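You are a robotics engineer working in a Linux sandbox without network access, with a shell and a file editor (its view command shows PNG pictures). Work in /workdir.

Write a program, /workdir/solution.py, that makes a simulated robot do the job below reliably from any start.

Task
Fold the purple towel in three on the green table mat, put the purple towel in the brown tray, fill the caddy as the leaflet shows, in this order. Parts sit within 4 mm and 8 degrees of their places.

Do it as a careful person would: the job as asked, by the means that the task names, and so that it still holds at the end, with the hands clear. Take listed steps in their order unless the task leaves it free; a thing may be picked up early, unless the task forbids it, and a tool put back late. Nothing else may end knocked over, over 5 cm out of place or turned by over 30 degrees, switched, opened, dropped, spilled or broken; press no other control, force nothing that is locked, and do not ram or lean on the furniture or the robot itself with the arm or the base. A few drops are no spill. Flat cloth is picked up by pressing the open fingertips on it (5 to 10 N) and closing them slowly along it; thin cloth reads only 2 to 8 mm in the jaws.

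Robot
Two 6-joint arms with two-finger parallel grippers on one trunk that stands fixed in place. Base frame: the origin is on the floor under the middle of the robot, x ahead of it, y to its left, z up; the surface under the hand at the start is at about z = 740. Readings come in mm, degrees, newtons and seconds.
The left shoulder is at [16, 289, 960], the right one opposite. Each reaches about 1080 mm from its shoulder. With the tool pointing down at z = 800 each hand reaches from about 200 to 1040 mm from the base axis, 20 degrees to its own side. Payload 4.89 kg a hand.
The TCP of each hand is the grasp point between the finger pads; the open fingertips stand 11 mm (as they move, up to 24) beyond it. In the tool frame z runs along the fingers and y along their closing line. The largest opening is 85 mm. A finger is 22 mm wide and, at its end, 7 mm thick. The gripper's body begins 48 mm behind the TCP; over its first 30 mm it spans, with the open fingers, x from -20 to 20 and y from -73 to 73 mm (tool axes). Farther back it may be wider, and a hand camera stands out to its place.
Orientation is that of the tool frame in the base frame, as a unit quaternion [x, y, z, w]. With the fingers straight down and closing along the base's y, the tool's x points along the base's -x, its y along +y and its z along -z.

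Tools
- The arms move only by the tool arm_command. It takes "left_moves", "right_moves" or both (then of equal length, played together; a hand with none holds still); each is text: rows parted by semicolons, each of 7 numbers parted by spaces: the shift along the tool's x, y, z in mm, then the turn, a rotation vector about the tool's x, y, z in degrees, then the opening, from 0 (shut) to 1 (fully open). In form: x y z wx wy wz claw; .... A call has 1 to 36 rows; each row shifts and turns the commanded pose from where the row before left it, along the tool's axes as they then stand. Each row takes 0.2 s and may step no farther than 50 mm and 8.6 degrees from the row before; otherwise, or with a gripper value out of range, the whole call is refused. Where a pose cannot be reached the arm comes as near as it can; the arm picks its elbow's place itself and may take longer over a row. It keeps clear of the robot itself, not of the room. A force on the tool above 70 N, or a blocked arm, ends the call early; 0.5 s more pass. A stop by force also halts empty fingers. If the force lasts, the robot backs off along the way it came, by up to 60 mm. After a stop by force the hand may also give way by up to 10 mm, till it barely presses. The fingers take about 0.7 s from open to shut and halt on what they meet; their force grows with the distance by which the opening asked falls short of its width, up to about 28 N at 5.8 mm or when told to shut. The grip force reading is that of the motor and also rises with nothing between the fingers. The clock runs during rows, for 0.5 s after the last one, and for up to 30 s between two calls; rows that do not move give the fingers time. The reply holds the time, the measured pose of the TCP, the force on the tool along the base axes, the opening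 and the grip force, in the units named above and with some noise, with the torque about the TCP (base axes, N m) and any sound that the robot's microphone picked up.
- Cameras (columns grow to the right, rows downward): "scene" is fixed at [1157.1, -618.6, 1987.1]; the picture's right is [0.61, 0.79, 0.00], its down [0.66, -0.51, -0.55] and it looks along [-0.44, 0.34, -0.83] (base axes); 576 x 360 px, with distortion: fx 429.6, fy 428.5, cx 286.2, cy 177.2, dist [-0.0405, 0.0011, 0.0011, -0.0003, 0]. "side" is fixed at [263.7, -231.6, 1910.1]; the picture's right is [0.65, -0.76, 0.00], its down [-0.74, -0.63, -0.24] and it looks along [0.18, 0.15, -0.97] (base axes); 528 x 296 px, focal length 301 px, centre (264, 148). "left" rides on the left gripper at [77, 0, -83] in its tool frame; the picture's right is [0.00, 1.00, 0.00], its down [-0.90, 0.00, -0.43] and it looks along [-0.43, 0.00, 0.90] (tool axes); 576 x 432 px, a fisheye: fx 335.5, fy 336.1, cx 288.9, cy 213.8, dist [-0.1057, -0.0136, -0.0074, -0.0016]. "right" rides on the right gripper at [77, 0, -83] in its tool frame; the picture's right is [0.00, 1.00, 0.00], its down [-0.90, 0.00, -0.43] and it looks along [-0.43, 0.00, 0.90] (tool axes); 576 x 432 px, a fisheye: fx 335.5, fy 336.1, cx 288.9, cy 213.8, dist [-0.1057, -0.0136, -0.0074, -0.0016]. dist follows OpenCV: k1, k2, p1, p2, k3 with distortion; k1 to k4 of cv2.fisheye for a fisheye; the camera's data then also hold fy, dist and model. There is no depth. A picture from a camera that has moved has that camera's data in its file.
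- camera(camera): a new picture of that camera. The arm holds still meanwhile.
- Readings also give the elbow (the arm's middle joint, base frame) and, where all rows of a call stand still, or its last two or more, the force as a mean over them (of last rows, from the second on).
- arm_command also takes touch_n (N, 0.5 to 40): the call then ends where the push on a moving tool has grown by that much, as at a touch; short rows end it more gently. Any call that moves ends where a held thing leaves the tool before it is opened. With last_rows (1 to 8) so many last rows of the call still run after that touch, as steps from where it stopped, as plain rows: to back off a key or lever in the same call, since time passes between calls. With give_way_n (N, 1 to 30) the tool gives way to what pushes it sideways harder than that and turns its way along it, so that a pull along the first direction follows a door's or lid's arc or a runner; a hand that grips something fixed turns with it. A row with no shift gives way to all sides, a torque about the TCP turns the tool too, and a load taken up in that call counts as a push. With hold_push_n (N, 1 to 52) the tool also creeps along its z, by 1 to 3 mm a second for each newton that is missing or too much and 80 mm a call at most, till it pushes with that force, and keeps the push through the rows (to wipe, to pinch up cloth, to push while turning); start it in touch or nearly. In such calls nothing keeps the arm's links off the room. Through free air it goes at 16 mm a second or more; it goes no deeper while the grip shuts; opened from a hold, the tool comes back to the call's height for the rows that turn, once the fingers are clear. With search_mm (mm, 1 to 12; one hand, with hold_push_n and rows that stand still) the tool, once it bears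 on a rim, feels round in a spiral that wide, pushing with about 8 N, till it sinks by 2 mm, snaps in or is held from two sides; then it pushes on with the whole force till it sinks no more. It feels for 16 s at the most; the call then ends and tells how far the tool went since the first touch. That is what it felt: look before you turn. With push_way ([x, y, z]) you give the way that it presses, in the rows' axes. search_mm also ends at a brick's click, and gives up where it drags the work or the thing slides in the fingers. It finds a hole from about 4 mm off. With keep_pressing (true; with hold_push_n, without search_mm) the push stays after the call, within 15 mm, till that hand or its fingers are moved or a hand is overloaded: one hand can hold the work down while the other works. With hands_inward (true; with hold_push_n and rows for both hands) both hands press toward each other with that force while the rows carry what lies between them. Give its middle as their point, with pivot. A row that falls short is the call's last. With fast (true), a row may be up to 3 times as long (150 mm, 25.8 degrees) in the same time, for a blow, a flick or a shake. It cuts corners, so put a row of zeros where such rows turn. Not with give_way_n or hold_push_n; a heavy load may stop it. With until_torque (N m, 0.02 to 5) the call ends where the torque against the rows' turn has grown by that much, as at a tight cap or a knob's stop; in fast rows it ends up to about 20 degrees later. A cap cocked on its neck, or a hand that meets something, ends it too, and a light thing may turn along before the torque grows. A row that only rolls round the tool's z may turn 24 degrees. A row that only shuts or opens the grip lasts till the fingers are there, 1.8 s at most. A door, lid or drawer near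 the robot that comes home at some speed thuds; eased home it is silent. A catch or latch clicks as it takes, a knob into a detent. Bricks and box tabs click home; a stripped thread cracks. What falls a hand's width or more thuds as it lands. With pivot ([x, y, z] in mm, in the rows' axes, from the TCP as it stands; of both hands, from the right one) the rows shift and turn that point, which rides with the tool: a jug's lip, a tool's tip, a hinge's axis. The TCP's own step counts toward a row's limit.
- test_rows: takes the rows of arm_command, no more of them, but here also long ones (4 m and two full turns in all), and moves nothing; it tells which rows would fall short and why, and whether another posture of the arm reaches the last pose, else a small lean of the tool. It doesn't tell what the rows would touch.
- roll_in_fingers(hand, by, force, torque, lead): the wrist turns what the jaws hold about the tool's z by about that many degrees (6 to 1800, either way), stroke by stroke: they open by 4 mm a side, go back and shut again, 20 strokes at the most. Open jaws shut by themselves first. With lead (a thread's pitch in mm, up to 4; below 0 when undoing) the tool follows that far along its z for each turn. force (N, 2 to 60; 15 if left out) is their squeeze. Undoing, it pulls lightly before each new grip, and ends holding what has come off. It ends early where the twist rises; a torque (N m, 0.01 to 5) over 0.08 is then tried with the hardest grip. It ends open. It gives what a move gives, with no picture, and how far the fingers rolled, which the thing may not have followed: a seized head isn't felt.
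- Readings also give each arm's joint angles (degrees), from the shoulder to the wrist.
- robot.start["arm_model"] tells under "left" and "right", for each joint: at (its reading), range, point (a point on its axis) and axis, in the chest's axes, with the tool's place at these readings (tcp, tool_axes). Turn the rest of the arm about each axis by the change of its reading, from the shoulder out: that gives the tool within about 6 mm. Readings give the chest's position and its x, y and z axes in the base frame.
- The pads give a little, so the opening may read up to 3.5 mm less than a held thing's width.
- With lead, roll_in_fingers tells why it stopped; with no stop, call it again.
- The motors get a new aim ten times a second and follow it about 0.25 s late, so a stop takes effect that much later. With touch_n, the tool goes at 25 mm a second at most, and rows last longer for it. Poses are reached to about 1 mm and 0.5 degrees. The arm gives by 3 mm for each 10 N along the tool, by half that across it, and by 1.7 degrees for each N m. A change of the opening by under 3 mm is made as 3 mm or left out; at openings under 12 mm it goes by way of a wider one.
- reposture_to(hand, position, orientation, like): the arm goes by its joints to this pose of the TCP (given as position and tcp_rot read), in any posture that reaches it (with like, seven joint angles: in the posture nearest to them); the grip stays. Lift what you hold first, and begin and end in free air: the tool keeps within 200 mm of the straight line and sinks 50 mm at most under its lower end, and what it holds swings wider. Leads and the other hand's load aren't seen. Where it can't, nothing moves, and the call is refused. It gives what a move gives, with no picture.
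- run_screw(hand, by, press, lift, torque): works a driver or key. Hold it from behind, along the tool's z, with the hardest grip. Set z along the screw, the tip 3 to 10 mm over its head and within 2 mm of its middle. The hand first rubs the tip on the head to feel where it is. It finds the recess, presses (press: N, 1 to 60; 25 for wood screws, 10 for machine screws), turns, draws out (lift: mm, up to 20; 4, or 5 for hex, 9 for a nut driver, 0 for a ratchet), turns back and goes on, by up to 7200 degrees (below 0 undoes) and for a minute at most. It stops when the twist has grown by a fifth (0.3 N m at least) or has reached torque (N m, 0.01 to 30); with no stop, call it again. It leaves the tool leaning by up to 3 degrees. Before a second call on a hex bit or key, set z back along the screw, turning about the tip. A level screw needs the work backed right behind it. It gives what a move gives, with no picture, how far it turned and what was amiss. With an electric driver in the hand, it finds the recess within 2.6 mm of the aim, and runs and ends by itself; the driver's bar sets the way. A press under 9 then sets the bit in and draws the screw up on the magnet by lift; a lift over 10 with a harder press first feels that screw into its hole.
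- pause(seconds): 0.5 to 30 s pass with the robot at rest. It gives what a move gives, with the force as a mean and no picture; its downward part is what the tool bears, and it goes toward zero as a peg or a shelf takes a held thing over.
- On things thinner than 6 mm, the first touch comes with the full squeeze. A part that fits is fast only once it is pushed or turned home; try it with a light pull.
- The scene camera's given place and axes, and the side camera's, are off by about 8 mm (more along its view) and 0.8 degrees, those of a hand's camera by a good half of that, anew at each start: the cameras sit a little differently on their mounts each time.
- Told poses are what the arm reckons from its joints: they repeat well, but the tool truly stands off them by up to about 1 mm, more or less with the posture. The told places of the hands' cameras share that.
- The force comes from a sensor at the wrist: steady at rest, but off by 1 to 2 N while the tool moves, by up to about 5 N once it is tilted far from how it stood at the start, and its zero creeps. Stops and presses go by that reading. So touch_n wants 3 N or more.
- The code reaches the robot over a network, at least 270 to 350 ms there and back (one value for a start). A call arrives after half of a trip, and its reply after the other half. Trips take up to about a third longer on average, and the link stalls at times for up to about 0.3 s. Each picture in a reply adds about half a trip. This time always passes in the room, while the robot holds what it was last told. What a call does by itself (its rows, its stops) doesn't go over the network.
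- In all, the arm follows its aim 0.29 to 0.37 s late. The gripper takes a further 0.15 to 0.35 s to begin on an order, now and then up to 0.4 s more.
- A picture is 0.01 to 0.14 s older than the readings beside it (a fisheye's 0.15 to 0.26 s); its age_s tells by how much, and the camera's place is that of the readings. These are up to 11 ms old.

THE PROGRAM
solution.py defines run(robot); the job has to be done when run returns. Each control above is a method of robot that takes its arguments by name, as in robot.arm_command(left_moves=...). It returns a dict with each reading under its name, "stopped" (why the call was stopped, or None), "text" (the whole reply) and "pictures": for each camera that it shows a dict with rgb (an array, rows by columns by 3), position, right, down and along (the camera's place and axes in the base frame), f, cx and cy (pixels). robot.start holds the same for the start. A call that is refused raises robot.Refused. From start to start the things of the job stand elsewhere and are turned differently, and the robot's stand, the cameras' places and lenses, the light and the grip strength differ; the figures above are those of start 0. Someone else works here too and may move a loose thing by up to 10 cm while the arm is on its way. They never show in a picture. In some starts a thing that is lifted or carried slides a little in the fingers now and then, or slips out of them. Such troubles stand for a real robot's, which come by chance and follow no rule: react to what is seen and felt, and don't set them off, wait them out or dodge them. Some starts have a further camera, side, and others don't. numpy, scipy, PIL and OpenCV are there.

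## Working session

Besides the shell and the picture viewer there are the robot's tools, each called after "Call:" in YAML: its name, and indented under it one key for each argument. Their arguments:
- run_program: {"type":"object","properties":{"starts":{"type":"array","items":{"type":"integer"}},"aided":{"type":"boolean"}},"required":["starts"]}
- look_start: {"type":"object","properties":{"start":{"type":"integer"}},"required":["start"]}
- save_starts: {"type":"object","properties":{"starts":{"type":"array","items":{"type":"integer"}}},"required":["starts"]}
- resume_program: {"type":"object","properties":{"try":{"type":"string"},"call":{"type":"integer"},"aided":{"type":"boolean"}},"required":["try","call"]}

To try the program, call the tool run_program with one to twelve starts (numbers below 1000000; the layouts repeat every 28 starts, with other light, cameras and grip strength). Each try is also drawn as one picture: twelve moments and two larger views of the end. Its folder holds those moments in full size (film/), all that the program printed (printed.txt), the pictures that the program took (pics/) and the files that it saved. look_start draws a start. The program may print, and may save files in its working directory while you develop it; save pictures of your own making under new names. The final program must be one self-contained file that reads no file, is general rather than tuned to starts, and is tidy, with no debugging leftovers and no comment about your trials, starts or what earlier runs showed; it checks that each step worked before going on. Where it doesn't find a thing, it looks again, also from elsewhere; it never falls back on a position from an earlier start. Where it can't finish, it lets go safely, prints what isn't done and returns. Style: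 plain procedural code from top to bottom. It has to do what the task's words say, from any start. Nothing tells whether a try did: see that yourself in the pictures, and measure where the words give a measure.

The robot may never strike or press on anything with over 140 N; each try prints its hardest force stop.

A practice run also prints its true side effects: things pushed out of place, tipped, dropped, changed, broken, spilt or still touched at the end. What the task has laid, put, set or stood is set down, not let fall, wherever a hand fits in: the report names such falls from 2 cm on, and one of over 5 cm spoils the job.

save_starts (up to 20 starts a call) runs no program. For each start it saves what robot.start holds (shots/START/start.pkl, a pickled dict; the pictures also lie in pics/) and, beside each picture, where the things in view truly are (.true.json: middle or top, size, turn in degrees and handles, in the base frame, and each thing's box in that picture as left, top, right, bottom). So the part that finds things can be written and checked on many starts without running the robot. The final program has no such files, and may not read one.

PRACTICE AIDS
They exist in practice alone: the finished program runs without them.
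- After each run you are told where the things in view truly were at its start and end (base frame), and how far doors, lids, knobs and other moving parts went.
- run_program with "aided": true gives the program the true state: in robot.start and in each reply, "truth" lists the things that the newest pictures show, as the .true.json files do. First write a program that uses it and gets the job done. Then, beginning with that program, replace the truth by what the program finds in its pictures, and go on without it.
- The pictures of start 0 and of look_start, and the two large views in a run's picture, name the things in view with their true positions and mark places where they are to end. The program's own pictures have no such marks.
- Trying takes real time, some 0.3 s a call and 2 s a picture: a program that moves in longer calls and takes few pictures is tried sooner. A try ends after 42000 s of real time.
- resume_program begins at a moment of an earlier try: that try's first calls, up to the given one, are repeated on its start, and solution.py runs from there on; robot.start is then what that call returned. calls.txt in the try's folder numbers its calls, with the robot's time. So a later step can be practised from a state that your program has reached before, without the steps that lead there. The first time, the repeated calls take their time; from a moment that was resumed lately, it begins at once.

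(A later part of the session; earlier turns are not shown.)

```bash
cd /workdir && cat src/p5_look.py src/p6_parts.py src/p8_run.py
```

```text
# ---------------------------------------------------------------- looking

def picture(hand):
    reply = state["robot"].camera(camera=hand)
    if width(hand) > 84 and state["mount proof"][hand] < 0.79:
        calibrate(hand, reply["pictures"][hand])
    log_view(reply)  #DEV
    return make_view(reply["pictures"][hand], hand)


def look(hand, target, distance, yaw, tilt):
    """Picture a target from about this distance, yaw and tilt. Returns a list of that view, or an empty one."""
    changes = sorted(itertools.product(range(-90, 91, 15), range(-40, 41, 10)), key=lambda c: abs(c[0]) + 2 * abs(c[1]))
    for yaw_change, tilt_change in changes:
        R = down(yaw + yaw_change, tilt + tilt_change)
        sight = R @ unit(np.array([-0.22, 0, 1]))
        p = target - distance * sight - R @ (77, 0, -83)
        goal = {hand: (p + sight * max(0, CLEAR - p[2]) / sight[2], R, 85.0)}
        if -46 < tilt + tilt_change < 36 and arm_room({**state["aim"], **goal}) > 5 and plan_travel(goal, CLEAR):
            travel(goal)
            return [picture(hand)]
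    return []


def middle(name):
    return placed(state["things"][name], MODELS[name]["body"].mean(0))


def note(name, pose):
    """Remember where a thing was found, if it was."""
    if pose:
        state["things"][name] = pose
    return bool(pose)


def track(views, name, reach=130):
    """Find a thing again, about where it was last seen."""
    return bool(views) and note(name, detect(views, name, middle(name), (reach, reach), state["things"][name]))


def overview(centre):
    make_way("left")
    return [view for shift, yaw, tilt in (((0, 20, 0), -90, -12), ((-50, 0, 0), 0, -20), ((0, -20, 0), 80, -8))
            for view in look("left", centre + shift, 400, yaw, tilt)]


def search(name, centre):
    """Look for a thing about a place, then farther and farther from it, with either hand."""
    for shift in ((0, 0, 0), (-60, -250, 0), (-60, 200, 0), (0, -500, 0), (0, 450, 0)):
        target = at_height(centre, TABLE) + shift
        hand = min(HANDS, key=lambda h: abs(target[1] + 100 - state["base"][h][1]))
        make_way(hand)
        views = []
        for yaw in (-70, 70, 0):
            views += look(hand, target, 400, yaw, -10)
            if len(views) > (name in PARTS) and note(name, detect(views, name, target, (300, 260))):
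                return
    require(False, f"the {TITLES.get(name, name)} was not found")


def caddy_views():
    make_way("left")
    yaws = sorted((-80, 40), key=lambda yaw: abs(yaw - heading(-aim("left")[1][:, 0])))
    return [view for yaw in yaws for view in look("left", middle("caddy"), 240, yaw, 5)]


def survey(centre):
    """Find the caddy, true up the left camera on its rings, and find the parts and what stands near them."""
    views = overview(centre)
    if not any(note("caddy", detect([view], "caddy", centre, (300, 260))) for view in views):
        search("caddy", centre)
    close = caddy_views()
    state["mount proof"]["left"] = 1.0
    note("caddy", fit(close + views, MODELS["caddy"], state["things"]["caddy"], np.eye(6) * 8, tune_mount=True)[0])
    log("mount", state["mount"]["left"].round(2).tolist()); log_found("caddy", state["things"]["caddy"])  #DEV
    for name in PARTS + ("board",):
        note(name, detect(views, name, centre, (300, 260)))
    if "board" not in state["things"]:
        search("board", centre)
    beyond = at_height(middle("board"), TABLE) + (60, 190, 0)
    views = look("left", beyond, 400, -90, -12)
    note("box", views and detect(views, "box", beyond, (220, 90)))
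    for name in PARTS:
        if name not in state["things"]:
            note(name, views and detect(views, name, beyond, (300, 160)))
# ---------------------------------------------------------------- room round the gripper

def bodies(*left_out):
    return np.vstack([placed(pose, MODELS[name]["body"]) for name, pose in state["things"].items()
                      if name not in left_out])


def hand_gap(pose, opening, points):
    """The least distance from the gripper to any of these points."""
    boxes = gripper_boxes(opening)
    near = placed(inverse(pose), points[np.linalg.norm(points - pose[0], axis=1) < 190])
    outside = np.maximum(boxes[:, :1] - near, near - boxes[:, 1:])
    return (np.linalg.norm(outside.clip(0), axis=2) + outside.max(2).clip(None, 0)).min(initial=99)


def height_above_table(pose, opening):
    return pose[0][2] + (gripper_boxes(opening) * pose[1][2]).min(1).sum(1).min() - TABLE


def backed(pose, distance):
    return pose[0] - distance * pose[1][:, 2], pose[1]


def hover(pose):
    """The pose from which the hand comes straight in."""
    return backed(pose, max(70, (CLEAR - pose[0][2]) / -pose[1][2, 2]))


def cheapest(options, hands, name, passed=()):
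    """Of options (cost, tool pose, width, opening, ...) the best one with room for arm and gripper, and its hand."""
    everything, loose = bodies(name), bodies(name, "board", *passed)
    best, least = (None, None), np.inf
    for option in sorted(options, key=lambda option: option[0]):
        cost, pose, closed, opening = option[:4]
        if cost >= least:
            break
        for hand in hands:
            room = min(arm_room({hand: p, other(hand): rest_pose(other(hand))}) for p in (pose, hover(pose)))
            if room < 0 or height_above_table(pose, closed) < 1 or hand_gap(pose, closed, everything) < 0.5:
                continue
            gap = min(hand_gap(backed(pose, distance), opening, loose) for distance in (0, 35, 70))
            total = cost + 60 * (hand != hands[0]) + 3 * max(0, 14 - gap) + 0.5 * max(0, 20 - room)
            if gap > 2 and total < least:
                best, least = (hand, option), total
    return best


# ---------------------------------------------------------------- picking up

def stands(pose):
    return pose[1][2, 2] > 0.7


def grasps(name):
    """Ways to take a part as it lies: (cost, tool pose, width between the pads, opening)."""
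    pose = state["things"][name]
    across, axis = pose[1][:, 1], pose[1][:, 2]
    leans = {0: 0, 12: 15, -12: 15, 25: 40, -25: 40}
    if name not in RINGS:
        sides = [(across, 52)] if name == "drainer" else [(across, 36), (pose[1][:, 0], 56)]
        holds = [(placed(pose, (9 if name == "drainer" else 6) * UP), axis, sign * y, closed, leans)
                 for y, closed in sides for sign in (1, -1)]
    elif stands(pose):
        holds = [(placed(pose, 30 * UP), axis, turn(yaw * axis) @ across, 26, leans) for yaw in range(0, 360, 15)]
    else:
        y = unit(np.cross(UP, axis))
        up = np.cross(axis, y)
        leans = {50: 0, 42: 10, 25: 160, 0: 150, -25: 160}
        holds = [(placed(pose, 32 * UP) - depth * up, up, sign * y, 26,
                  {sign * lean: cost + 5 * (8 - depth) for lean, cost in leans.items()})
                 for sign in (1, -1) for depth in (8, 4)]
    options = []
    for tips, up, y, closed, leans in holds:
        for lean, cost in leans.items():
            z = turn(lean * y) @ -up
            R = np.c_[np.cross(y, z), y, z]
            p = tips + 11 * abs(np.sin(np.radians(lean))) * up - tip_reach(closed) * z
            cost += 0.08 * abs(heading(-R[:, 0]) + 20) + 0.3 * closed
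            cost += 80 * sum(angle_between(y, failed) < 25 for failed in state["failed"][name])
            options += [(cost + extra, (p, R), closed, closed + spare) for spare, extra in ((22, 0), (10, 15))]
    return options


def reach_in(hand, pose, opening, slow):
    """Come along the fingers to a pose, the last part slowly. Returns how far short of it a touch came."""
    touched = move({hand: [to(*backed(pose, slow), opening, 3)]}, 14)
    touched = touched or move({hand: [to(*pose)]}, 2.5, touch_n=5)
    return (pose[0] - measured(hand)[0]) @ pose[1][:, 2] if touched else 0.0


def withdraw(hand, opening):
    """Open the fingers that far and draw them straight out."""
    pose = aim(hand)[:2]
    move({hand: [to(opening=opening), to(rows=2), to(*backed(pose, 12), rows=3), to(*hover(pose))]}, 25)


def squared_grip(name, grip):
    """A part's pose in the tool frame once the pads have centred and squared it."""
    p, R = grip
    centre = MODELS[name]["body"].mean(0)
    if name in RINGS:
        R = turn(swing(R[:, 2], unit(R[:, 2] * (1, 0, 1)))) @ R
    else:
        side = R[:, abs(R[1]).argmax()]
        R = turn(swing(side, np.array([0, np.sign(side[1]), 0]))) @ R
    return placed(grip, centre) * (1, 0, 1) - R @ centre, R


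def pick(name):
    """Take a part. Returns the hand, the part's pose in its tool frame and its width there; or None."""
    hand, option = cheapest(grasps(name), HANDS, name)
    if not hand:
        return None
    log("PICK", name, hand, option[0], option[1][1][:, 2], heading(-option[1][1][:, 0]), option[2:])  #DEV
    make_way(hand)
    yaw = heading(np.cross(option[1][1][:, 1], UP))
    views = look(hand, middle(name), 200, yaw, -30) + look(hand, middle(name), 190, yaw, 8)
    expected = middle(name)
    if not track(views, name):
        search(name, expected)
        return None
    hand, option = cheapest(grasps(name), [hand], name)
    if not hand or np.linalg.norm(middle(name) - expected) > 25:
        return None
    _, pose, closed, opening = option
    if travel({hand: (*hover(pose), opening)}):
        return None
    short = reach_in(hand, pose, opening, 14)
    if short < 3:
        move({hand: [to(opening=closed + 4, rows=2), to(opening=closed - 9, rows=4), to(rows=3)]})
    if short >= 3 or not closed - 5 < width(hand) < closed + 2:
        log("GRASP FAILED", short, width(hand))  #DEV
        state["failed"][name].append(pose[1][:, 1])
        withdraw(hand, opening)
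        return None
    state["held"][hand] = name
    return hand, squared_grip(name, compose(inverse(measured(hand)), state["things"][name])), closed


# ---------------------------------------------------------------- putting down

def homes(name):
    """The poses that the leaflet gives a part, with their costs."""
    caddy = state["things"]["caddy"]
    if name in RINGS:
        return [(0, compose(caddy, (RINGS[name] - 17 * UP, turn(yaw * UP)))) for yaw in range(0, 360, 15)]
    return [(0, compose(caddy, (RECESS + 16 * (name == "soap") * UP, turn(yaw * UP)))) for yaw in (0, 180)]


def in_the_way(points):
    return state["lanes"] is not None and state["lanes"].query(points)[0].min() < 14


def free_spots(name):
    """Roomy places to park a part, on the board or on the table beside it, with their costs."""
    board, pose, body = state["things"]["board"], state["things"][name], MODELS[name]["body"]
    neighbours, radius = cKDTree(bodies(name, "board")[:, :2]), np.linalg.norm(body[:, :2], axis=1).max()
    spots = []
    for spot in grid(range(-130, 131, 13), range(-156, 157, 13), [0]):
        inside = min(155 - abs(spot[0]), 90 - abs(spot[1]))
        p = placed(board, spot + 8 * UP * (inside > 0))
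        room = neighbours.query(p[:2])[0] - radius
        flat = inside > 6 + 0.7 * radius or (inside < -8 - radius and p[1] > board[0][1])
        reached = min(arm_room({"left": (p + 45 * UP, down(yaw))}) for yaw in (-90, 0)) > 10
        if flat and room > 14 and reached and not in_the_way(np.vstack([p + circle(radius + 4, z) for z in (0, body[:, 2].max())])):
            spots.append((max(0, 45 - room) + 0.03 * np.linalg.norm(p - pose[0]) + 12 * (inside < 0), p))
    lying = MODELS[name]["patterns"][-1][0]
    return [(cost + extra, compose((p, turn(yaw * UP)), rest)) for cost, p in sorted(spots, key=lambda s: s[0])[:40]
            for extra, rest in [(0, LEVEL_POSE)] + [(150, as_it_lies(pose, lying))] * (not stands(pose))
            for yaw in range(0, 360, 30)]


def as_it_lies(pose, lying):
    """A lying bottle's resting pose, rolled about its axis as it is now."""
    R = turn(-heading(pose[1][:, 2]) * UP) @ pose[1]
    return lying[0], turn(swing(R[:, 2], lying[1][:, 2])) @ R


def choose_place(name, hand, grip, closed, targets, passed=()):
    """The best of these poses for a held part, and the opening to let it go with."""
    options = []
    for cost, target in targets:
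        pose = compose(target, inverse(grip))
        lean = angle_between(pose[1][:, 2], -UP)
        cost += 0.2 * lean + 0.05 * np.linalg.norm(turn_vector(aim(hand)[1].T @ pose[1]))
        if lean < 53:
            options.append((cost, pose, closed, closed + 10, target))
    option = cheapest(options, [hand], name, passed)[1]
    return option and option[4]


def carry(name, hand, grip, goal):
    """Bring a held part to a pose, no higher than it takes to pass over the others. True if it's still held."""
    goals, others, held = {hand: (*goal, aim(hand)[2])}, bodies(name), placed(grip, MODELS[name]["body"])
    tree, squeezed = cKDTree(others), width(hand)
    for floor in np.arange(aim(hand)[0][2] + 25, CLEAR + 60, 10):
        routes = plan_travel(goals, floor)
        if routes and all(tree.query(placed(pose, held))[0].min() > 16 and hand_gap(pose, squeezed, others) > 10
                          and placed(pose, held)[:, 2].min() > TABLE + 22 for pose in routes[hand][1:]):
            break
    return not travel(goals, floor) and width(hand) > squeezed - 3


def without_part(view, name, pose):
    """A view with the held part blanked out."""
    hidden = silhouette(view, placed(pose, MODELS[name]["body"]))
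    return dict(view, rgb=np.where(hidden[..., None], np.float32(np.nan), view["rgb"]))


def recheck(name, hand, grip, target, at_home):
    """Look at the part in the fingers and at the caddy under it. Returns grip and target, or None if amiss."""
    view, tool = picture(hand), measured(hand)
    x, y, z = tool[1].T
    pose = compose(tool, grip)
    lever = np.radians(np.cross(y, pose[0] - tool[0] - 12 * z))
    freedom = np.c_[np.r_[x, 0, 0, 0], np.r_[0.3 * y, 0, 0, 0], np.r_[2 * z, 0, 0, 0], np.r_[2 * lever, 2 * y]]
    seen, share = fit([view], MODELS[name], pose, freedom, (6, 3, 1.5, 0.8))
    log("   in hand", share, (seen[0] - pose[0]) @ tool[1], turn_vector(seen[1] @ pose[1].T) @ tool[1]); log_found(name, pose, "felt"); log_found(name, seen, "seen")  #DEV
    if share > 0.4:
        grip = compose(inverse(tool), seen)
    if at_home:
        caddy = state["things"]["caddy"]
        found, share = fit([without_part(view, name, seen)], MODELS["caddy"], caddy,
                           np.diag([2, 2, 0.1, 0.1, 0.1, 1]), (4, 2, 1))
        log("   caddy under it", share, found[0] - caddy[0]); log_found("caddy", found)  #DEV
        if share < 0.35:
            return None
        state["things"]["caddy"], target = found, compose(found, compose(inverse(caddy), target))
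    return grip, target


def set_down(name, hand, grip, closed, target, at_home):
    """Lower the held part till it bears on its place, feeling for the seat if it lands on a rim, and let go."""
    pose = compose(target, inverse(grip))
    normal = state["things"]["caddy"][1][:, 2] if at_home else UP
    rim = at_home * (17 if name in RINGS else 5 * (name == "drainer"))
    move({hand: [to(pose[0] + (rim + 7) * normal, pose[1], rows=2), to(rows=2)]}, 14)
    touched = move({hand: [to(pose[0] - (3 if at_home else 9) * normal)]}, 2, touch_n=4)
    high = (measured(hand)[0] - pose[0]) @ normal
    log("   set down", bool(touched), high)  #DEV
    if touched and rim and high > 0.6 * rim:
        move({hand: [to(rows=3)]}, hold_push_n=6, search_mm=4, push_way=list(-normal @ pose[1]))
        log("   searched", (measured(hand)[0] - pose[0]))  #DEV
    state["things"][name] = compose(measured(hand), grip)
    move({hand: [to(measured(hand)[0] + 0.2 * normal)]})
    withdraw(hand, closed + (3.5 if at_home and name == "drainer" else 10))
    state["held"][hand] = None


def shift_part(name, to_home):
    """One attempt to bring a part home or to a free spot. A lying bottle is first stood on a free spot."""
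    was_standing, hold = stands(state["things"][name]), pick(name)
    if not hold:
        return
    hand, grip, closed = hold
    target = to_home and was_standing and choose_place(name, *hold, homes(name), ("caddy", "drainer"))
    for at_home in (True, False)[not target:]:
        target = target if at_home else choose_place(name, *hold, free_spots(name)) or state["things"][name]
        pose = compose(target, inverse(grip))
        log("PLACE", name, at_home, target[0], pose[1][:, 2], heading(-pose[1][:, 0]))  #DEV
        if not carry(name, hand, grip, (pose[0] + (36 if at_home and name in RINGS else 28) * UP, pose[1])):
            break
        checked = recheck(name, hand, grip, target, at_home)
        if checked:
            set_down(name, hand, checked[0], closed, checked[1], at_home)
            return
    log("CARRY FAILED")  #DEV
    state["things"][name] = compose(measured(hand), grip)
    let_go(hand)


def let_go(hand):
    """Set down whatever the hand holds, open it and raise it."""
    if state["held"][hand] and width(hand) > aim(hand)[2] + 2:
        move({hand: [to(at_height(aim(hand)[0], TABLE + 20))]}, 4, touch_n=5)
    withdraw(hand, min(85, width(hand) + 16))
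    state["held"][hand] = None


def is_home(name):
    p, R = compose(inverse(homes(name)[0][1]), state["things"][name])
    twist = 0 if name in RINGS else abs((heading(R[:, 0]) + 90) % 180 - 90)
    log("   home?", name, p, angle_between(R[:, 2], UP), twist)  #DEV
    return np.hypot(p[0], p[1]) < 3.4 and abs(p[2]) < 4 and max(twist, angle_between(R[:, 2], UP)) < 6.5


def fill_caddy():
    for count, name in enumerate(PARTS):
        if name not in state["things"]:
            search(name, middle("board"))
        for _ in range(6):
            shift_part(name, True)
            if np.linalg.norm(middle(name) - middle("caddy")) < 90:
                views = caddy_views()
                track(views, "caddy")
                if track(views, name, 40) and is_home(name):
                    break
# ---------------------------------------------------------------- the job

def begin(robot):
    start = robot.start
    start = dev_start(robot)  #DEV
    chest, axes = np.array(start["chest position"]), np.array(start["chest axes"])
    state.clear()
    state.update(robot=robot, reply=start, things={}, lanes=None, failed={name: [] for name in PARTS})
    state["base"] = {hand: chest + np.array(start["arm_model"][hand]["point"][0]) @ axes for hand in HANDS}
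    state["aim"] = {hand: (*measured(hand), min(width(hand), 85.0)) for hand in HANDS}
    state["held"] = dict.fromkeys(HANDS)
    state["mount"] = {hand: np.zeros(6) for hand in HANDS}
    state["mount proof"] = dict.fromkeys(HANDS, 0.5)
```

```bash
cd /workdir && cat src/dev.py dev/t_parts.py; grep -E "PICK|PLACE|home\?|in hand|felt|seen|set down|searched|FINAL|ERR|FAILED|NO WAY|under it" runs/020_start50/log.txt | cut -c1-200
```

```text
def log(*a):
    with np.printoptions(precision=1, suppress=True, linewidth=250):
        with open('log.txt', 'a') as f: print(*[round(float(v), 2) if isinstance(v, (float, np.floating)) else v for v in a], file=f)
def log_move(pieces, options, why):
    r = state['reply']
    extra = [l[:150] for l in r['text'].split('\n') if not l.startswith(('left_', 'right_', 'chest', 'time', 'left joints', 'right joints', 'stopped', 'stops so', 'hardest'))]
    log('   t=%.1f' % r['time_s'], *[x for h in pieces for x in (h[0], measured(h)[0], 'e', measured(h)[0] - aim(h)[0], 'F', np.array(r[h + '_wrist_force']), 'w', r[h + '_width'])], options or '', (why or '')[:90], extra or '')
def dev_start(robot):
    s = robot.start
    if 'left_position' not in s or 'arm_model' not in s:
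        s = {**s, **robot.pause(seconds=0.5), 'pictures': s['pictures'], 'arm_model': {'left': {'point': [[60, 420, 0]]}, 'right': {'point': [[60, -420, 0]]}}}
    return s
TRUTH = {}
SHOTS = []
def log_view(reply, view=None, tag=''):
    import pickle
    for t in reply.get('truth', []): TRUTH[t['name']] = t
    SHOTS.append(1)
    pic = dict(next(iter(reply['pictures'].values())))
    pic['png'] = cv2.imencode('.png', pic.pop('rgb')[..., ::-1])[1]
    h = next(iter(reply['pictures']))
    pickle.dump(dict(pic=pic, cam=h, truth=dict(TRUTH), tag=tag, opening=width(h) if h in HANDS else 0, tool=measured(h) if h in HANDS else None, mount=state['mount'].get(h), things=dict(state['things'])), open('v%03d.pkl' % len(SHOTS), 'wb'))
    log('   view', len(SHOTS), h, tag)
NAMES = dict(caddy='white soap caddy', drainer='slatted drainer', soap='pink soap', orange='small orange bottle', green='small green bottle', blue='small blue bottle', board='caddy board', tray='brown tray', box='green linen box')
MID = dict(caddy=11, drainer=8, soap=9.5, orange=36, green=36, blue=36, board=4, tray=14, box=35)
def log_found(name, pose, tag='found'):
    t = TRUTH.get(NAMES[name])
    if pose is None: return log('   NOT FOUND', name, t and t['centre'])
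    c = placed(pose, MID[name] * UP); tilt = angle_between(pose[1][:, 2], UP)
    log('   ' + tag, name, c, 'tilt', tilt, 'yaw', heading(pose[1][:, 0]), *(['ERR', c - t['centre'], 'dtilt', tilt - t['tilt'], 'dyaw', 0 if name in RINGS else (heading(pose[1][:, 0]) - t['yaw'] + 45) % 90 - 45] if t else []))
def final_report():
    if NAMES['caddy'] in TRUTH:
        c = TRUTH[NAMES['caddy']]
        for n in PARTS:
            t = TRUTH[NAMES[n]]; log('FINAL', n, (np.array(t['centre']) - c['centre']) @ turn(c['yaw'] * UP), 'tilt', t['tilt'], c['tilt'], 'yaw', (t['yaw'] - c['yaw'] + 90) % 180 - 90)
def run(robot):
    begin(robot)
    for t in robot.start['truth']: TRUTH[t['name']] = t
    m = np.array(TRUTH['green table mat']['top'])
    survey(m + (-20, 335, 0))
    fill_caddy()
    final_report()
   found caddy [628.9 234.  755.6] tilt 1.2 yaw -89.88 ERR [-3.1 -1.  -3.4] dtilt 1.2 dyaw 0.12
   found caddy [631.6 234.  758.6] tilt 0.82 yaw -89.71 ERR [-0.4 -1.  -0.4] dtilt 0.82 dyaw 0.29
   found drainer [420.5 324.1 754.2] tilt 9.77 yaw 124.06 ERR [-0.5 -1.9 -1.8] dtilt -0.23 dyaw 0.06
   found soap [436.9 118.4 753.4] tilt 1.43 yaw 110.06 ERR [-0.1 -1.6 -2.6] dtilt -1.57 dyaw 1.06
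   found green [520.9 169.7 782.6] tilt 0.42 yaw 0.32 ERR [-0.1 -1.3 -1.4] dtilt 0.42 dyaw 0
   found blue [531.8 261.6 782.4] tilt 0.48 yaw 1.6 ERR [-0.2 -1.4 -1.6] dtilt 0.48 dyaw 0
   found orange [524.   76.5 780.9] tilt 1.32 yaw 149.95 ERR [ 0.  -0.5 -0.1] dtilt 1.32 dyaw 0
   found board [539.8 233.5 744. ] tilt 0.03 yaw 0.25 ERR [-0.2 -1.5 -0. ] dtilt 0.03 dyaw 0.25
   found box [705.7 419.1 775. ] tilt 0.0 yaw -1.73 ERR [-0.3 -0.9 -0. ] dtilt 0.0 dyaw 3.27
PICK drainer left 18.48 [ 0.  -0.2 -1. ] -55.94 (52, 74)
   found drainer [420.8 325.6 755.8] tilt 10.36 yaw 124.13 ERR [-0.2 -0.4 -0.2] dtilt 0.36 dyaw 0.13
GRASP FAILED 0.0 44.5
PICK drainer left 27.13 [ 0.  -0.2 -1. ] 124.13 (52, 74)
   found drainer [442.6 382.  747.2] tilt 0.76 yaw 115.34 ERR [-1.4 -2.  -0.8] dtilt 0.76 dyaw 0.34
PICK drainer left 26.43 [ 0. -0. -1.] 115.34 (52, 74)
   found drainer [444.  382.8 747.7] tilt 1.04 yaw 115.29 ERR [ 0.  -1.2 -0.3] dtilt 1.04 dyaw 0.29
PLACE drainer True [606.  233.9 755.9] [-0. -0. -1.] 90.29
   in hand 0.8 [ 0.7 -0.2  4. ] [0.  0.5 0. ]
   felt drainer [606.5 233.3 791.4] tilt 0.89 yaw 90.49 ERR [-0.5 -0.7  3.4] dtilt -0.11 dyaw 0.49
   seen drainer [606.6 232.7 787.4] tilt 1.01 yaw 90.49 ERR [-0.4 -1.3 -0.6] dtilt 0.01 dyaw 0.49
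   caddy under it 1.0 [-0.5  0.2 -0. ]
   found caddy [631.1 234.2 758.5] tilt 0.82 yaw -89.61 ERR [-0.9 -0.8 -0.5] dtilt 0.82 dyaw 0.39
   set down True 0.52
   found caddy [631.7 233.8 758.3] tilt 0.69 yaw -89.77 ERR [-0.3 -1.2 -0.7] dtilt 0.69 dyaw 0.23
   found drainer [606.7 234.4 763.9] tilt 0.2 yaw 90.73 ERR [-0.3 -1.6 -1.1] dtilt 0.2 dyaw 0.73
   home? drainer [-0.7  0.6  0.4] 0.52 0.49
PICK soap left 14.8 [-0.  0. -1.] -69.94 (36, 58)
   found soap [436.5 119.6 756.3] tilt 3.92 yaw 109.62 ERR [-0.5 -0.4  0.3] dtilt 0.92 dyaw 0.62
PLACE soap True [606.3 233.8 771.6] [-0. -0. -1.] -89.77
   in hand 1.0 [0.3 0.  1.5] [ 0.  -0.8 -0. ]
   felt soap [606.1 233.7 808.7] tilt 0.74 yaw 90.16 ERR [ 0.1 -0.3  0.7] dtilt -0.26 dyaw 0.16
   seen soap [606.  234.1 807.2] tilt 1.15 yaw 90.17 ERR [ 0.   0.1 -0.8] dtilt 0.15 dyaw 0.17
   caddy under it 0.94 [-0.2  0.4 -0. ]
   found caddy [631.5 234.2 758.3] tilt 0.69 yaw -89.79 ERR [-0.5 -0.8 -0.7] dtilt 0.69 dyaw 0.21
   set down True 0.24
   found caddy [631.8 234.  758.5] tilt 0.76 yaw -89.82 ERR [-0.2 -1.  -0.5] dtilt 0.76 dyaw 0.18
   found soap [606.  233.1 782.2] tilt 0.96 yaw 90.53 ERR [ 0.  -0.9  0.2] dtilt 0.96 dyaw 0.53
   home? soap [ 0.7 -0.5  0.9] 1.37 0.36
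PICK green left 8.23 [-0. -0. -1.] -14.68 (26, 48)
   found green [520.7 170.1 782.5] tilt 0.28 yaw 0.28 ERR [-0.3 -0.9 -1.5] dtilt 0.28 dyaw 0
PLACE green True [665.7 234.  752.1] [-0. -0. -1.] -14.81
   in hand 0.68 [-0.2 -0.1  0.2] [-0.  -0.5 -0. ]
   felt green [665.9 234.6 824. ] tilt 0.6 yaw 0.16 ERR [-0.1 -0.4 -2. ] dtilt -0.4 dyaw 0
   seen green [665.8 234.6 823.9] tilt 0.54 yaw 0.17 ERR [-0.2 -0.4 -2.1] dtilt -0.46 dyaw 0
   caddy under it 0.86 [ 0.1  0.2 -0. ]
   found caddy [631.9 234.2 758.5] tilt 0.77 yaw -89.68 ERR [-0.1 -0.8 -0.5] dtilt 0.77 dyaw 0.32
   set down True 3.3
   found caddy [631.7 234.  758.9] tilt 0.79 yaw -89.79 ERR [-0.3 -1.  -0.1] dtilt 0.79 dyaw 0.21
   found green [664.5 234.4 790.4] tilt 2.17 yaw 0.32 ERR [-0.5 -0.6 -2.6] dtilt 2.17 dyaw 0
   home? green [-1.2 -2.2  1.9] 1.69 0
PICK blue left 8.33 [ 0. -0. -1.] -13.4 (26, 48)
   found blue [532.  262.  782.5] tilt 0.55 yaw 1.38 ERR [-0.  -1.  -1.5] dtilt 0.55 dyaw 0
PLACE blue True [665.8 189.1 752.5] [-0.  0. -1.] -74.95
   in hand 0.66 [0.2 0.1 0.5] [-0.  -0.3 -0. ]
   felt blue [666.1 189.1 824.2] tilt 1.0 yaw -59.73 ERR [ 0.1 -0.9 -1.8] dtilt 0.0 dyaw 0
   seen blue [666.  189.5 823.7] tilt 0.91 yaw -59.72 ERR [ 0.  -0.5 -2.3] dtilt -0.09 dyaw 0
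   caddy under it 0.77 [-0.   0.1 -0. ]
   found caddy [631.7 234.1 758.9] tilt 0.8 yaw -89.73 ERR [-0.3 -0.9 -0.1] dtilt 0.8 dyaw 0.27
   set down True 2.28
   found caddy [632.  233.8 758.3] tilt 0.81 yaw -89.84 ERR [-0.  -1.2 -0.7] dtilt 0.81 dyaw 0.16
   found blue [665.1 188.3 789. ] tilt 4.63 yaw 104.84 ERR [-0.9 -1.7 -4. ] dtilt 4.63 dyaw 0
   home? blue [ 2.4 -3.1  0.4] 3.93 0
PICK blue left 12.21 [-0.1 -0.1 -1. ] -75.16 (26, 48)
   found blue [667.7 189.9 791.2] tilt 7.81 yaw -2.21 ERR [ 1.7 -0.1 -1.8] dtilt 7.81 dyaw 0
PLACE blue True [666.  188.8 752.7] [-0. -0. -1.] -75.04
   in hand 0.26 [ 1.8 -0.1 -0.3] [0.  1.9 0. ]
   felt blue [666.  189.8 825.4] tilt 0.57 yaw -14.6 ERR [ 0.  -0.2 11.4] dtilt -2.43 dyaw 0
   seen blue [665.8 190.3 825.7] tilt 1.38 yaw -14.6 ERR [-0.2  0.3 11.7] dtilt -1.62 dyaw 0
   caddy under it 0.78 [ 1.7  1.  -0. ]
   found caddy [633.7 234.7 758.2] tilt 0.82 yaw -88.81 ERR [-0.3 -1.3 -0.8] dtilt 0.82 dyaw 0.19
   set down True 16.47
   searched [-2.8 -0.7 15.3]
   found caddy [631.9 232.2 758.1] tilt 0.36 yaw -90.07 ERR [-0.1 -0.8 -0.9] dtilt 0.36 dyaw -0.07
PICK blue left 10.87 [-0. -0. -1.] -58.39 (26, 48)
   found blue [665.9 185.6 789. ] tilt 2.17 yaw 178.86 ERR [-0.1 -2.4 -4. ] dtilt 2.17 dyaw 0
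   found caddy [631.9 232.3 758.3] tilt 0.64 yaw -90.12 ERR [-0.1 -0.7 -0.7] dtilt 0.64 dyaw -0.12
   found blue [665.3 186.9 790. ] tilt 4.45 yaw 177.32 ERR [-0.7 -1.1 -3. ] dtilt 4.45 dyaw 0
   home? blue [ 2.  -2.8  1.4] 4.06 0
PICK blue left 11.21 [-0.1 -0.  -1. ] -62.57 (26, 48)
   found blue [663.7 186.5 790.9] tilt 9.0 yaw -179.3 ERR [-2.3 -1.5 -2.1] dtilt 9.0 dyaw 0
PLACE blue True [665.8 187.2 752.7] [-0. -0. -1.] -74.79
   in hand 0.55 [-1.7  0.2 -1. ] [ 0.  -2.1 -0. ]
   felt blue [667.3 187.2 824.5] tilt 0.94 yaw 165.04 ERR [ 0.3  0.2 -3.5] dtilt -1.06 dyaw 0
   seen blue [667.7 186.8 825.5] tilt 2.99 yaw 165.07 ERR [ 0.7 -0.2 -2.5] dtilt 0.99 dyaw 0
   caddy under it 0.76 [-2.6 -1.8 -0. ]
   found caddy [629.3 230.6 758.2] tilt 0.63 yaw -91.86 ERR [ 0.3 -1.4 -0.8] dtilt 0.63 dyaw 0.14
   set down True 13.76
   searched [ 0.5 -0.1  1.7]
   found caddy [629.2 230.6 758.6] tilt 1.02 yaw -91.98 ERR [ 0.2 -1.4 -0.4] dtilt 1.02 dyaw 0.02
   found blue [661.5 184.4 789.8] tilt 3.78 yaw 163.52 ERR [-0.5 -0.6 -3.2] dtilt 3.78 dyaw 0
   home? blue [ 1.2 -2.3  0.6] 3.13 0
PICK orange left 8.2 [-0. -0. -1.] -15.05 (26, 48)
   found orange [523.5  76.2 779. ] tilt 0.62 yaw 14.19 ERR [-0.5 -0.8 -2. ] dtilt 0.62 dyaw 0
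PLACE orange True [664.7 274.3 751.7] [-0. -0. -1.] -77.04
   in hand 0.64 [-0.6 -0.   0.9] [-0.  -1.6  0. ]
   felt orange [665.  275.3 823.5] tilt 0.79 yaw -46.86 ERR [ 0.  -0.7 -1.5] dtilt -0.21 dyaw 0
   seen orange [665.  275.6 822.6] tilt 2.28 yaw -46.84 ERR [-0.  -0.4 -2.4] dtilt 1.28 dyaw 0
   caddy under it 0.82 [ 0.1 -0.  -0. ]
   found caddy [629.3 230.6 758.6] tilt 1.02 yaw -92.15 ERR [ 0.3 -1.4 -0.4] dtilt 1.02 dyaw -0.15
   set down True 3.19
   found caddy [629.2 230.5 758.8] tilt 1.31 yaw -91.97 ERR [ 0.2 -1.5 -0.2] dtilt 1.31 dyaw 0.03
PICK orange left 14.79 [-0. -0. -1.] -107.34 (26, 48)
   found orange [665.9 274.3 787.2] tilt 2.17 yaw -0.5 ERR [ 0.9 -1.7 -5.8] dtilt 2.17 dyaw 0
   found caddy [629.4 230.6 757.9] tilt 0.78 yaw -91.93 ERR [ 0.4 -1.4 -1.1] dtilt 0.78 dyaw 0.07
PICK orange left 14.64 [ 0. -0. -1.] -105.54 (26, 48)
   found orange [667.  274.6 790.2] tilt 8.26 yaw 16.63 ERR [ 2.  -1.4 -2.8] dtilt 8.26 dyaw 0
PLACE orange True [664.9 274.3 751.3] [-0. -0. -1.] -106.52
   in hand 0.61 [-1.5  0.2 -1.6] [ 0.  -1.1  0. ]
   felt orange [664.8 275.7 823.1] tilt 0.83 yaw 13.48 ERR [-0.2  0.7 -3.9] dtilt 0.83 dyaw 0
   seen orange [664.8 274.9 824.7] tilt 1.89 yaw 13.47 ERR [-0.2 -0.1 -2.3] dtilt 1.89 dyaw 0
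   caddy under it 0.87 [ 3.2 -1.1  0. ]
   found caddy [632.6 229.5 757.9] tilt 0.78 yaw -93.25 ERR [ 0.6 -1.5 -1.1] dtilt 0.78 dyaw 0.75
   set down True 3.37
   found caddy [632.3 230.2 758.6] tilt 1.15 yaw -93.47 ERR [ 0.3 -0.8 -0.4] dtilt 1.15 dyaw 0.53
PICK orange left 12.43 [-0. -0. -1.] -77.92 (26, 48)
   found orange [670.8 273.  788.6] tilt 1.94 yaw -43.96 ERR [ 1.8 -2.  -4.4] dtilt 1.94 dyaw 0
   found caddy [632.1 230.1 759.1] tilt 1.21 yaw -93.54 ERR [ 0.1 -0.9  0.1] dtilt 1.21 dyaw 0.46
   found orange [670.5 272.5 790.4] tilt 8.62 yaw -43.1 ERR [ 1.5 -2.5 -2.6] dtilt 8.62 dyaw 0
   home? orange [3.1 6.4 2.8] 8.46 0
PICK orange left 14.46 [ 0.1 -0.1 -1. ] -103.23 (26, 48)
   found orange [669.  274.6 790.8] tilt 1.95 yaw -0.82 ERR [-0.  -0.4 -2.2] dtilt 1.95 dyaw 0
PLACE orange True [668.8 272.8 752. ] [-0. -0. -1.] -108.49
   in hand 0.61 [-2.  -0.1 -0.2] [ 0.  -2.7  0. ]
   felt orange [668.7 274.1 824.2] tilt 1.15 yaw -3.61 ERR [-0.3  0.1 -1.8] dtilt -1.85 dyaw 0
   seen orange [668.5 273.9 824.4] tilt 3.85 yaw -3.63 ERR [-0.5 -0.1 -1.6] dtilt 0.85 dyaw 0
   caddy under it 0.89 [ 0.2  0.  -0. ]
   found caddy [632.3 230.2 759.1] tilt 1.21 yaw -93.64 ERR [ 0.3 -0.8  0.1] dtilt 1.21 dyaw 0.36
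   set down True 3.18
   found caddy [632.4 230.1 758. ] tilt 0.64 yaw -93.43 ERR [ 0.4 -0.9 -1. ] dtilt 0.64 dyaw 0.57
   found orange [668.7 274.2 788.8] tilt 4.83 yaw -2.99 ERR [-1.3  0.2 -4.2] dtilt 4.83 dyaw 0
   home? orange [-3.1 -2.7  1.1] 5.46 0
PICK orange left 14.85 [-0.1  0.1 -1. ] -108.17 (26, 48)
   found orange [671.4 272.8 790.8] tilt 7.29 yaw 0.11 ERR [ 1.4 -1.2 -2.2] dtilt 7.29 dyaw 0
PLACE orange True [669.  272.9 751.9] [ 0. -0. -1.] -93.49
   in hand 0.6 [-1.5  0.2 -1.3] [-0. -2.  0.]
   felt orange [668.8 272.9 823.5] tilt 0.69 yaw 11.42 ERR [-0.2 -0.1 -3.5] dtilt -0.31 dyaw 0
   seen orange [668.9 272.6 824.8] tilt 2.49 yaw 11.4 ERR [-0.1 -0.4 -2.2] dtilt 1.49 dyaw 0
   caddy under it 0.61 [-0.6 -0.   0. ]
   found caddy [631.7 230.1 758. ] tilt 0.64 yaw -93.94 ERR [-4.3 -0.9 -1. ] dtilt 0.64 dyaw 1.06
   set down True 15.93
   searched [ 2.8 -0.4  2.7]
   found caddy [633.9 229.1 758.5] tilt 0.69 yaw -94.45 ERR [-0.1 -0.9 -0.5] dtilt 0.69 dyaw 0.55
   found orange [672.7 270.6 789.6] tilt 8.74 yaw 14.7 ERR [ 1.7 -2.4 -3.4] dtilt 8.74 dyaw 0
   home? orange [3.6 5.9 2.1] 8.49 0
FINAL drainer [ -0.8 -25.2   6. ] tilt 0 0 yaw 1.0
FINAL soap [  1.4 -27.   23. ] tilt 0 0 yaw 1.0
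FINAL green [ 0.  34.1 34. ] tilt 0 0 yaw -11.0
FINAL blue [44.1 35.  34. ] tilt 0 0 yaw 64.0
FINAL orange [-46.1  33.1  34. ] tilt 0 0 yaw 6.0
```

```bash
cd /workdir && grep -E "PICK|PLACE|home\?|in hand|felt|seen|set down|searched|FINAL|ERR|FAILED|NO WAY|under it" runs/020_start38/log.txt | cut -c1-200
```

```text
   found caddy [672.8 207.3 758.4] tilt 1.74 yaw -159.04 ERR [-1.2  1.3 -0.6] dtilt 1.74 dyaw -0.04
   found caddy [673.3 206.6 758.8] tilt 0.94 yaw -159.41 ERR [-0.7  0.6 -0.2] dtilt 0.94 dyaw -0.41
   found drainer [386.9  88.5 752.3] tilt 12.2 yaw 103.78 ERR [ 0.9  0.5 -0.7] dtilt 1.2 dyaw 0.78
   found soap [534.2  24.6 748.4] tilt 1.6 yaw 72.99 ERR [ 0.2 -2.4 -6.6] dtilt 1.6 dyaw -0.01
   found green [542.8 100.3 784.5] tilt 1.36 yaw 30.17 ERR [-0.2  0.3  0.5] dtilt 1.36 dyaw 0
   found blue [454.3 314.3 752.4] tilt 92.03 yaw -85.82 ERR [-0.7 -0.7 -0.6] dtilt 2.03 dyaw 0
   found orange [460.6 115.4 761.1] tilt 83.21 yaw 93.79 ERR [-0.4  0.4  0.1] dtilt -6.79 dyaw 0
   found board [539.  185.4 744.1] tilt 0.03 yaw 179.96 ERR [-1.   0.4  0.1] dtilt 0.03 dyaw -0.04
   found box [696.2 376.6 775. ] tilt 0.0 yaw 0.32 ERR [ 3.2  0.6 -0. ] dtilt 0.0 dyaw 0.32
PICK drainer left 20.1 [ 0.2  0.1 -1. ] -76.22 (52, 74)
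   found drainer [386.   88.  752.1] tilt 10.54 yaw 103.5 ERR [-0.  -0.  -0.9] dtilt -0.46 dyaw 0.5
PLACE drainer True [664.4 230.5 756.2] [-0.  0. -1.] -159.41
   in hand 0.87 [-0.1 -0.1  0.9] [ 0.  -0.4  0. ]
   felt drainer [664.5 229.9 792.1] tilt 0.74 yaw 20.39 ERR [-0.5 -0.1  0.1] dtilt 0.74 dyaw 0.39
   seen drainer [664.3 230.  791.2] tilt 0.84 yaw 20.4 ERR [-0.7  0.  -0.8] dtilt 0.84 dyaw 0.4
   caddy under it 0.99 [-0.3  0.3  0. ]
   found caddy [673.1 206.9 758.8] tilt 0.91 yaw -159.64 ERR [-0.9  0.9 -0.2] dtilt 0.91 dyaw -0.64
   set down True -0.1
   found caddy [673.3 206.4 759. ] tilt 0.74 yaw -159.47 ERR [-0.7  0.4 -0. ] dtilt 0.74 dyaw -0.47
   found drainer [665.  229.8 764. ] tilt 0.23 yaw 20.31 ERR [ 0.  -0.2 -1. ] dtilt 0.23 dyaw 0.31
   home? drainer [-0.5  0.8 -0.3] 0.96 0.23
PICK soap left 17.76 [-0. -0. -1.] -107.01 (36, 58)
   found soap [533.7  26.8 754.9] tilt 0.92 yaw 72.77 ERR [-0.3 -0.2 -0.1] dtilt 0.92 dyaw -0.23
PLACE soap True [664.5 230.2 772.3] [-0.  0. -1.] -159.47
   in hand 0.9 [-0.4 -0.3  0.9] [-0.  -0.1  0. ]
   felt soap [665.  230.5 810.7] tilt 1.16 yaw 20.29 ERR [0.  0.5 0.7] dtilt 0.16 dyaw 0.29
   seen soap [664.5 230.6 809.8] tilt 1.2 yaw 20.29 ERR [-0.5  0.6 -0.2] dtilt 0.2 dyaw 0.29
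   caddy under it 0.96 [-0.9  0.3  0. ]
   found caddy [672.4 206.7 759. ] tilt 0.73 yaw -159.5 ERR [-1.6  0.7  0. ] dtilt 0.73 dyaw -0.5
   set down True 0.46
   found caddy [673.5 206.6 759. ] tilt 0.57 yaw -159.48 ERR [-0.5  0.6 -0. ] dtilt 0.57 dyaw -0.48
   found soap [664.3 230.  782.1] tilt 1.14 yaw 20.06 ERR [-0.7 -0.   0.1] dtilt 1.14 dyaw 0.06
   home? soap [0.4 0.1 0.4] 1.18 0.46
PICK green left 8.21 [ 0. -0. -1.] -14.83 (26, 48)
   found green [543.  100.3 782.5] tilt 0.3 yaw -0.32 ERR [-0.   0.3 -1.5] dtilt 0.3 dyaw 0
PLACE green True [685.4 174.8 752.7] [-0.  0. -1.] -39.33
   in hand 0.6 [-1.  -0.2  0.8] [ 0.  -1.7  0. ]
   felt green [685.6 175.4 824.9] tilt 0.52 yaw -24.3 ERR [-0.4  0.4 -1.1] dtilt 0.52 dyaw 0
   seen green [685.4 175.3 824.1] tilt 1.41 yaw -24.31 ERR [-0.6  0.3 -1.9] dtilt 1.41 dyaw 0
   caddy under it 0.83 [-0.2 -0.2 -0. ]
   found caddy [673.3 206.4 759. ] tilt 0.58 yaw -159.42 ERR [-0.7  0.4 -0. ] dtilt 0.58 dyaw -0.42
   set down True 11.75
   searched [-2.5 -1.   2.5]
   found caddy [670.7 207.1 759.6] tilt 1.53 yaw -161.0 ERR [-0.3  0.1  0.6] dtilt 1.53 dyaw 0.0
   found green [680.3 174.6 791. ] tilt 3.34 yaw -22.82 ERR [-1.7  0.6 -2. ] dtilt 3.34 dyaw 0
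   home? green [ 3.3 -1.1  2.3] 2.53 0
PICK green left 10.43 [-0.1  0.  -1. ] -52.84 (26, 48)
   found green [683.3 175.6 789.7] tilt 10.0 yaw 15.95 ERR [ 1.3  1.6 -3.3] dtilt 10.0 dyaw 0
PLACE green True [681.6 175.1 752.7] [-0.  0. -1.] -41.05
   in hand 0.66 [-1.5 -0.1 -1.9] [ 0.  -0.8  0. ]
   felt green [681.8 172.6 824.5] tilt 1.27 yaw 18.73 ERR [-0.2  0.6 -5.5] dtilt -0.73 dyaw 0
   seen green [682.5 171.9 826.5] tilt 0.5 yaw 18.73 ERR [ 0.5 -0.1 -3.5] dtilt -1.5 dyaw 0
   caddy under it 0.83 [ 1.6  1.1 -0. ]
   found caddy [672.3 208.2 759.6] tilt 1.53 yaw -160.1 ERR [-0.7  0.2  0.6] dtilt 1.53 dyaw -0.1
   set down True 12.51
   searched [ 0.6 -1.4  1.5]
   found caddy [672.  208.  759.2] tilt 1.32 yaw -160.23 ERR [-1.   0.   0.2] dtilt 1.32 dyaw -0.23
   found green [682.3 175.8 790.2] tilt 3.17 yaw 60.89 ERR [-1.7  0.8 -2.8] dtilt 3.17 dyaw 0
   home? green [ 3.  -0.9  1.8] 2.64 0
PICK blue left 16.59 [-0.  -0.8 -0.6] 89.86 (26, 48)
   found blue [454.4 314.4 754.9] tilt 88.47 yaw 103.45 ERR [-0.6 -0.6  1.9] dtilt -1.53 dyaw 0
PLACE blue False [448.  250.5 748.1] [-0.3  0.6 -0.8] -60.51
   in hand 0.85 [ 0.1 -0.1  2.6] [-0. -1.  0.]
   felt blue [448.7 250.  811.8] tilt 0.36 yaw 119.57 ERR [ 0.7 -2.  -0.2] dtilt -1.64 dyaw 0
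   seen blue [447.5 252.  809.8] tilt 0.97 yaw 119.56 ERR [-0.5  0.  -2.2] dtilt -1.03 dyaw 0
   set down True -2.64
PICK blue left 8.21 [ 0.  0. -1.] -14.88 (26, 48)
   found blue [448.5 249.8 782.6] tilt 0.04 yaw 0.2 ERR [-0.5 -0.2 -1.4] dtilt 0.04 dyaw 0
PLACE blue True [641.1 161.  752.6] [-0.  0. -1.] 4.51
   in hand 0.63 [-0.8  0.   0.2] [ 0.  -1.4 -0. ]
   felt blue [641.3 159.1 825.6] tilt 1.17 yaw 19.73 ERR [-0.7  0.1 -1.4] dtilt 0.17 dyaw 0
   seen blue [641.2 159.1 825.3] tilt 1.67 yaw 19.71 ERR [-0.8  0.1 -1.7] dtilt 0.67 dyaw 0
   caddy under it 0.88 [-0.2  0.2 -0. ]
   found caddy [671.8 208.3 759.2] tilt 1.32 yaw -159.83 ERR [-1.2  0.3  0.2] dtilt 1.32 dyaw 0.17
   set down True 3.09
   found caddy [671.8 207.9 759.3] tilt 1.08 yaw -160.29 ERR [-0.2  0.9  0.3] dtilt 1.08 dyaw -0.29
   found blue [641.5 160.9 791.7] tilt 1.98 yaw 20.03 ERR [ 0.5  0.9 -1.3] dtilt 1.98 dyaw 0
   home? blue [-1.8 -0.4  2.8] 2.16 0
PICK orange left 13.21 [ 0.  -0.7 -0.7] -87.66 (26, 48)
   found orange [460.6 115.5 762.9] tilt 84.67 yaw 90.18 ERR [-0.4  0.5  1.9] dtilt -5.33 dyaw 0
PLACE orange False [461.  120.5 748.1] [-0.   0.6 -0.8] -89.74
   in hand 0.41 [-0.1  0.   1. ] [ 0.  -2.1 -0. ]
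   felt orange [459.6 121.6 812.2] tilt 0.14 yaw 89.84 ERR [-0.4 -1.4  0.2] dtilt -4.86 dyaw 0
   seen orange [459.6 123.4 811.4] tilt 2.01 yaw 89.84 ERR [-0.4  0.4 -0.6] dtilt -2.99 dyaw 0
   set down True -0.17
PICK orange left 8.18 [ 0. -0. -1.] -15.19 (26, 48)
   found orange [460.3 119.6 783.1] tilt 0.23 yaw 0.32 ERR [-0.7  0.6 -0.9] dtilt 0.23 dyaw 0
PLACE orange True [725.6 191.2 752.4] [-0.  0. -1.] 4.58
   in hand 0.72 [-0.6 -0.1  0.2] [ 0.  -0.8 -0. ]
   felt orange [726.6 190.3 824.2] tilt 1.43 yaw 19.84 ERR [-0.4  0.3 -0.8] dtilt 0.43 dyaw 0
   seen orange [726.8 190.2 823.9] tilt 1.32 yaw 19.82 ERR [-0.2  0.2 -1.1] dtilt 0.32 dyaw 0
   caddy under it 0.66 [ 0.2 -0.2 -0. ]
   found caddy [672.1 207.7 759.3] tilt 1.08 yaw -160.24 ERR [0.1 0.7 0.3] dtilt 1.08 dyaw -0.24
   set down True 3.65
   found caddy [671.7 208.  759.4] tilt 1.18 yaw -160.29 ERR [-0.3  1.   0.4] dtilt 1.18 dyaw -0.29
   found orange [723.7 191.2 790.3] tilt 4.69 yaw 19.28 ERR [-2.3  0.2 -2.7] dtilt 4.69 dyaw 0
   home? orange [ 4.4 -1.8  1.9] 3.99 0
PICK orange left 9.74 [-0.1  0.  -1. ] 4.24 (26, 48)
   found orange [725.2 191.4 789.1] tilt 2.79 yaw 20.32 ERR [-0.8  0.4 -3.9] dtilt 2.79 dyaw 0
PLACE orange True [725.5 191.3 752.5] [-0.  0. -1.] 4.57
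   in hand 0.64 [-2.9 -0.1 -0.6] [ 0.  -3.1  0. ]
   felt orange [725.3 191.3 824.3] tilt 1.31 yaw 19.84 ERR [-0.7  0.3 -3.7] dtilt -0.69 dyaw 0
   seen orange [726.3 191.3 824.8] tilt 2.41 yaw 19.8 ERR [ 0.3  0.3 -3.2] dtilt 0.41 dyaw 0
   caddy under it 0.66 [ 0.4 -0.  -0. ]
   found caddy [672.1 208.  759.4] tilt 1.18 yaw -160.25 ERR [ 0.1 -0.   0.4] dtilt 1.18 dyaw -0.25
   set down True 7.0
   found caddy [671.4 208.  759.5] tilt 1.12 yaw -160.43 ERR [-0.6  1.   0.5] dtilt 1.12 dyaw -0.43
PICK orange left 8.59 [-0.  0. -1.] -10.18 (26, 48)
   found orange [726.3 190.  791.2] tilt 1.55 yaw 18.01 ERR [ 0.3 -1.  -1.8] dtilt 1.55 dyaw 0
PLACE orange True [725.1 191.1 752.5] [-0.  0. -1.] 4.33
   in hand 0.49 [0.5 0.1 0.6] [-0.  0.  0.]
   felt orange [725.3 190.8 824.9] tilt 1.25 yaw 19.04 ERR [ 0.3  0.8 -2.1] dtilt -1.75 dyaw 0
   seen orange [724.8 190.9 824.3] tilt 1.25 yaw 19.04 ERR [-0.2  0.9 -2.7] dtilt -1.75 dyaw 0
   caddy under it 0.66 [ 0.2 -0.3 -0. ]
   found caddy [671.6 207.7 759.5] tilt 1.12 yaw -160.36 ERR [-0.4  0.7  0.5] dtilt 1.12 dyaw -0.36
   set down True 9.83
   found caddy [671.4 207.9 759.5] tilt 1.32 yaw -160.45 ERR [-0.6  0.9  0.5] dtilt 1.32 dyaw -0.45
PICK orange left 8.56 [-0.  0. -1.] -10.51 (26, 48)
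   found orange [724.3 191.4 788.5] tilt 2.15 yaw -0.99 ERR [-1.7  0.4 -4.5] dtilt 2.15 dyaw 0
   found caddy [671.2 208.  759.9] tilt 1.13 yaw -160.38 ERR [-0.8  1.   0.9] dtilt 1.13 dyaw -0.38
PICK orange left 9.32 [-0.  0. -1.] -0.99 (26, 48)
   found orange [724.8 191.2 789.3] tilt 3.53 yaw -62.61 ERR [-1.2  0.2 -3.7] dtilt 3.53 dyaw 0
PLACE orange True [725.  191.2 753.2] [-0.  0. -1.] 4.55
   in hand 0.39 [-2.  -0.  -0.7] [ 0.  -2.2  0. ]
   felt orange [724.5 190.9 825.6] tilt 1.3 yaw -55.34 ERR [-0.5 -0.1 -3.4] dtilt -0.7 dyaw 0
   seen orange [725.1 190.9 826.2] tilt 2.02 yaw -55.36 ERR [ 0.1 -0.1 -2.8] dtilt 0.02 dyaw 0
   caddy under it 0.64 [ 0.  -0.2 -0. ]
   found caddy [671.3 207.8 759.9] tilt 1.13 yaw -160.36 ERR [-0.7 -0.2  0.9] dtilt 1.13 dyaw -0.36
   set down True 0.26
   found caddy [671.4 207.9 759.4] tilt 0.84 yaw -160.39 ERR [-0.6 -0.1  0.4] dtilt 0.84 dyaw -0.39
FINAL drainer [ -0.3 -24.3   6. ] tilt 0 0 yaw -1.0
FINAL soap [ -0.  -23.4  23. ] tilt 0 0 yaw 0.0
FINAL green [ 1.  34.8 34. ] tilt 0 0 yaw -33.0
FINAL blue [46.5 34.2 34. ] tilt 0 0 yaw 55.0
FINAL orange [-44.9  34.4  34. ] tilt 0 0 yaw 49.0
```

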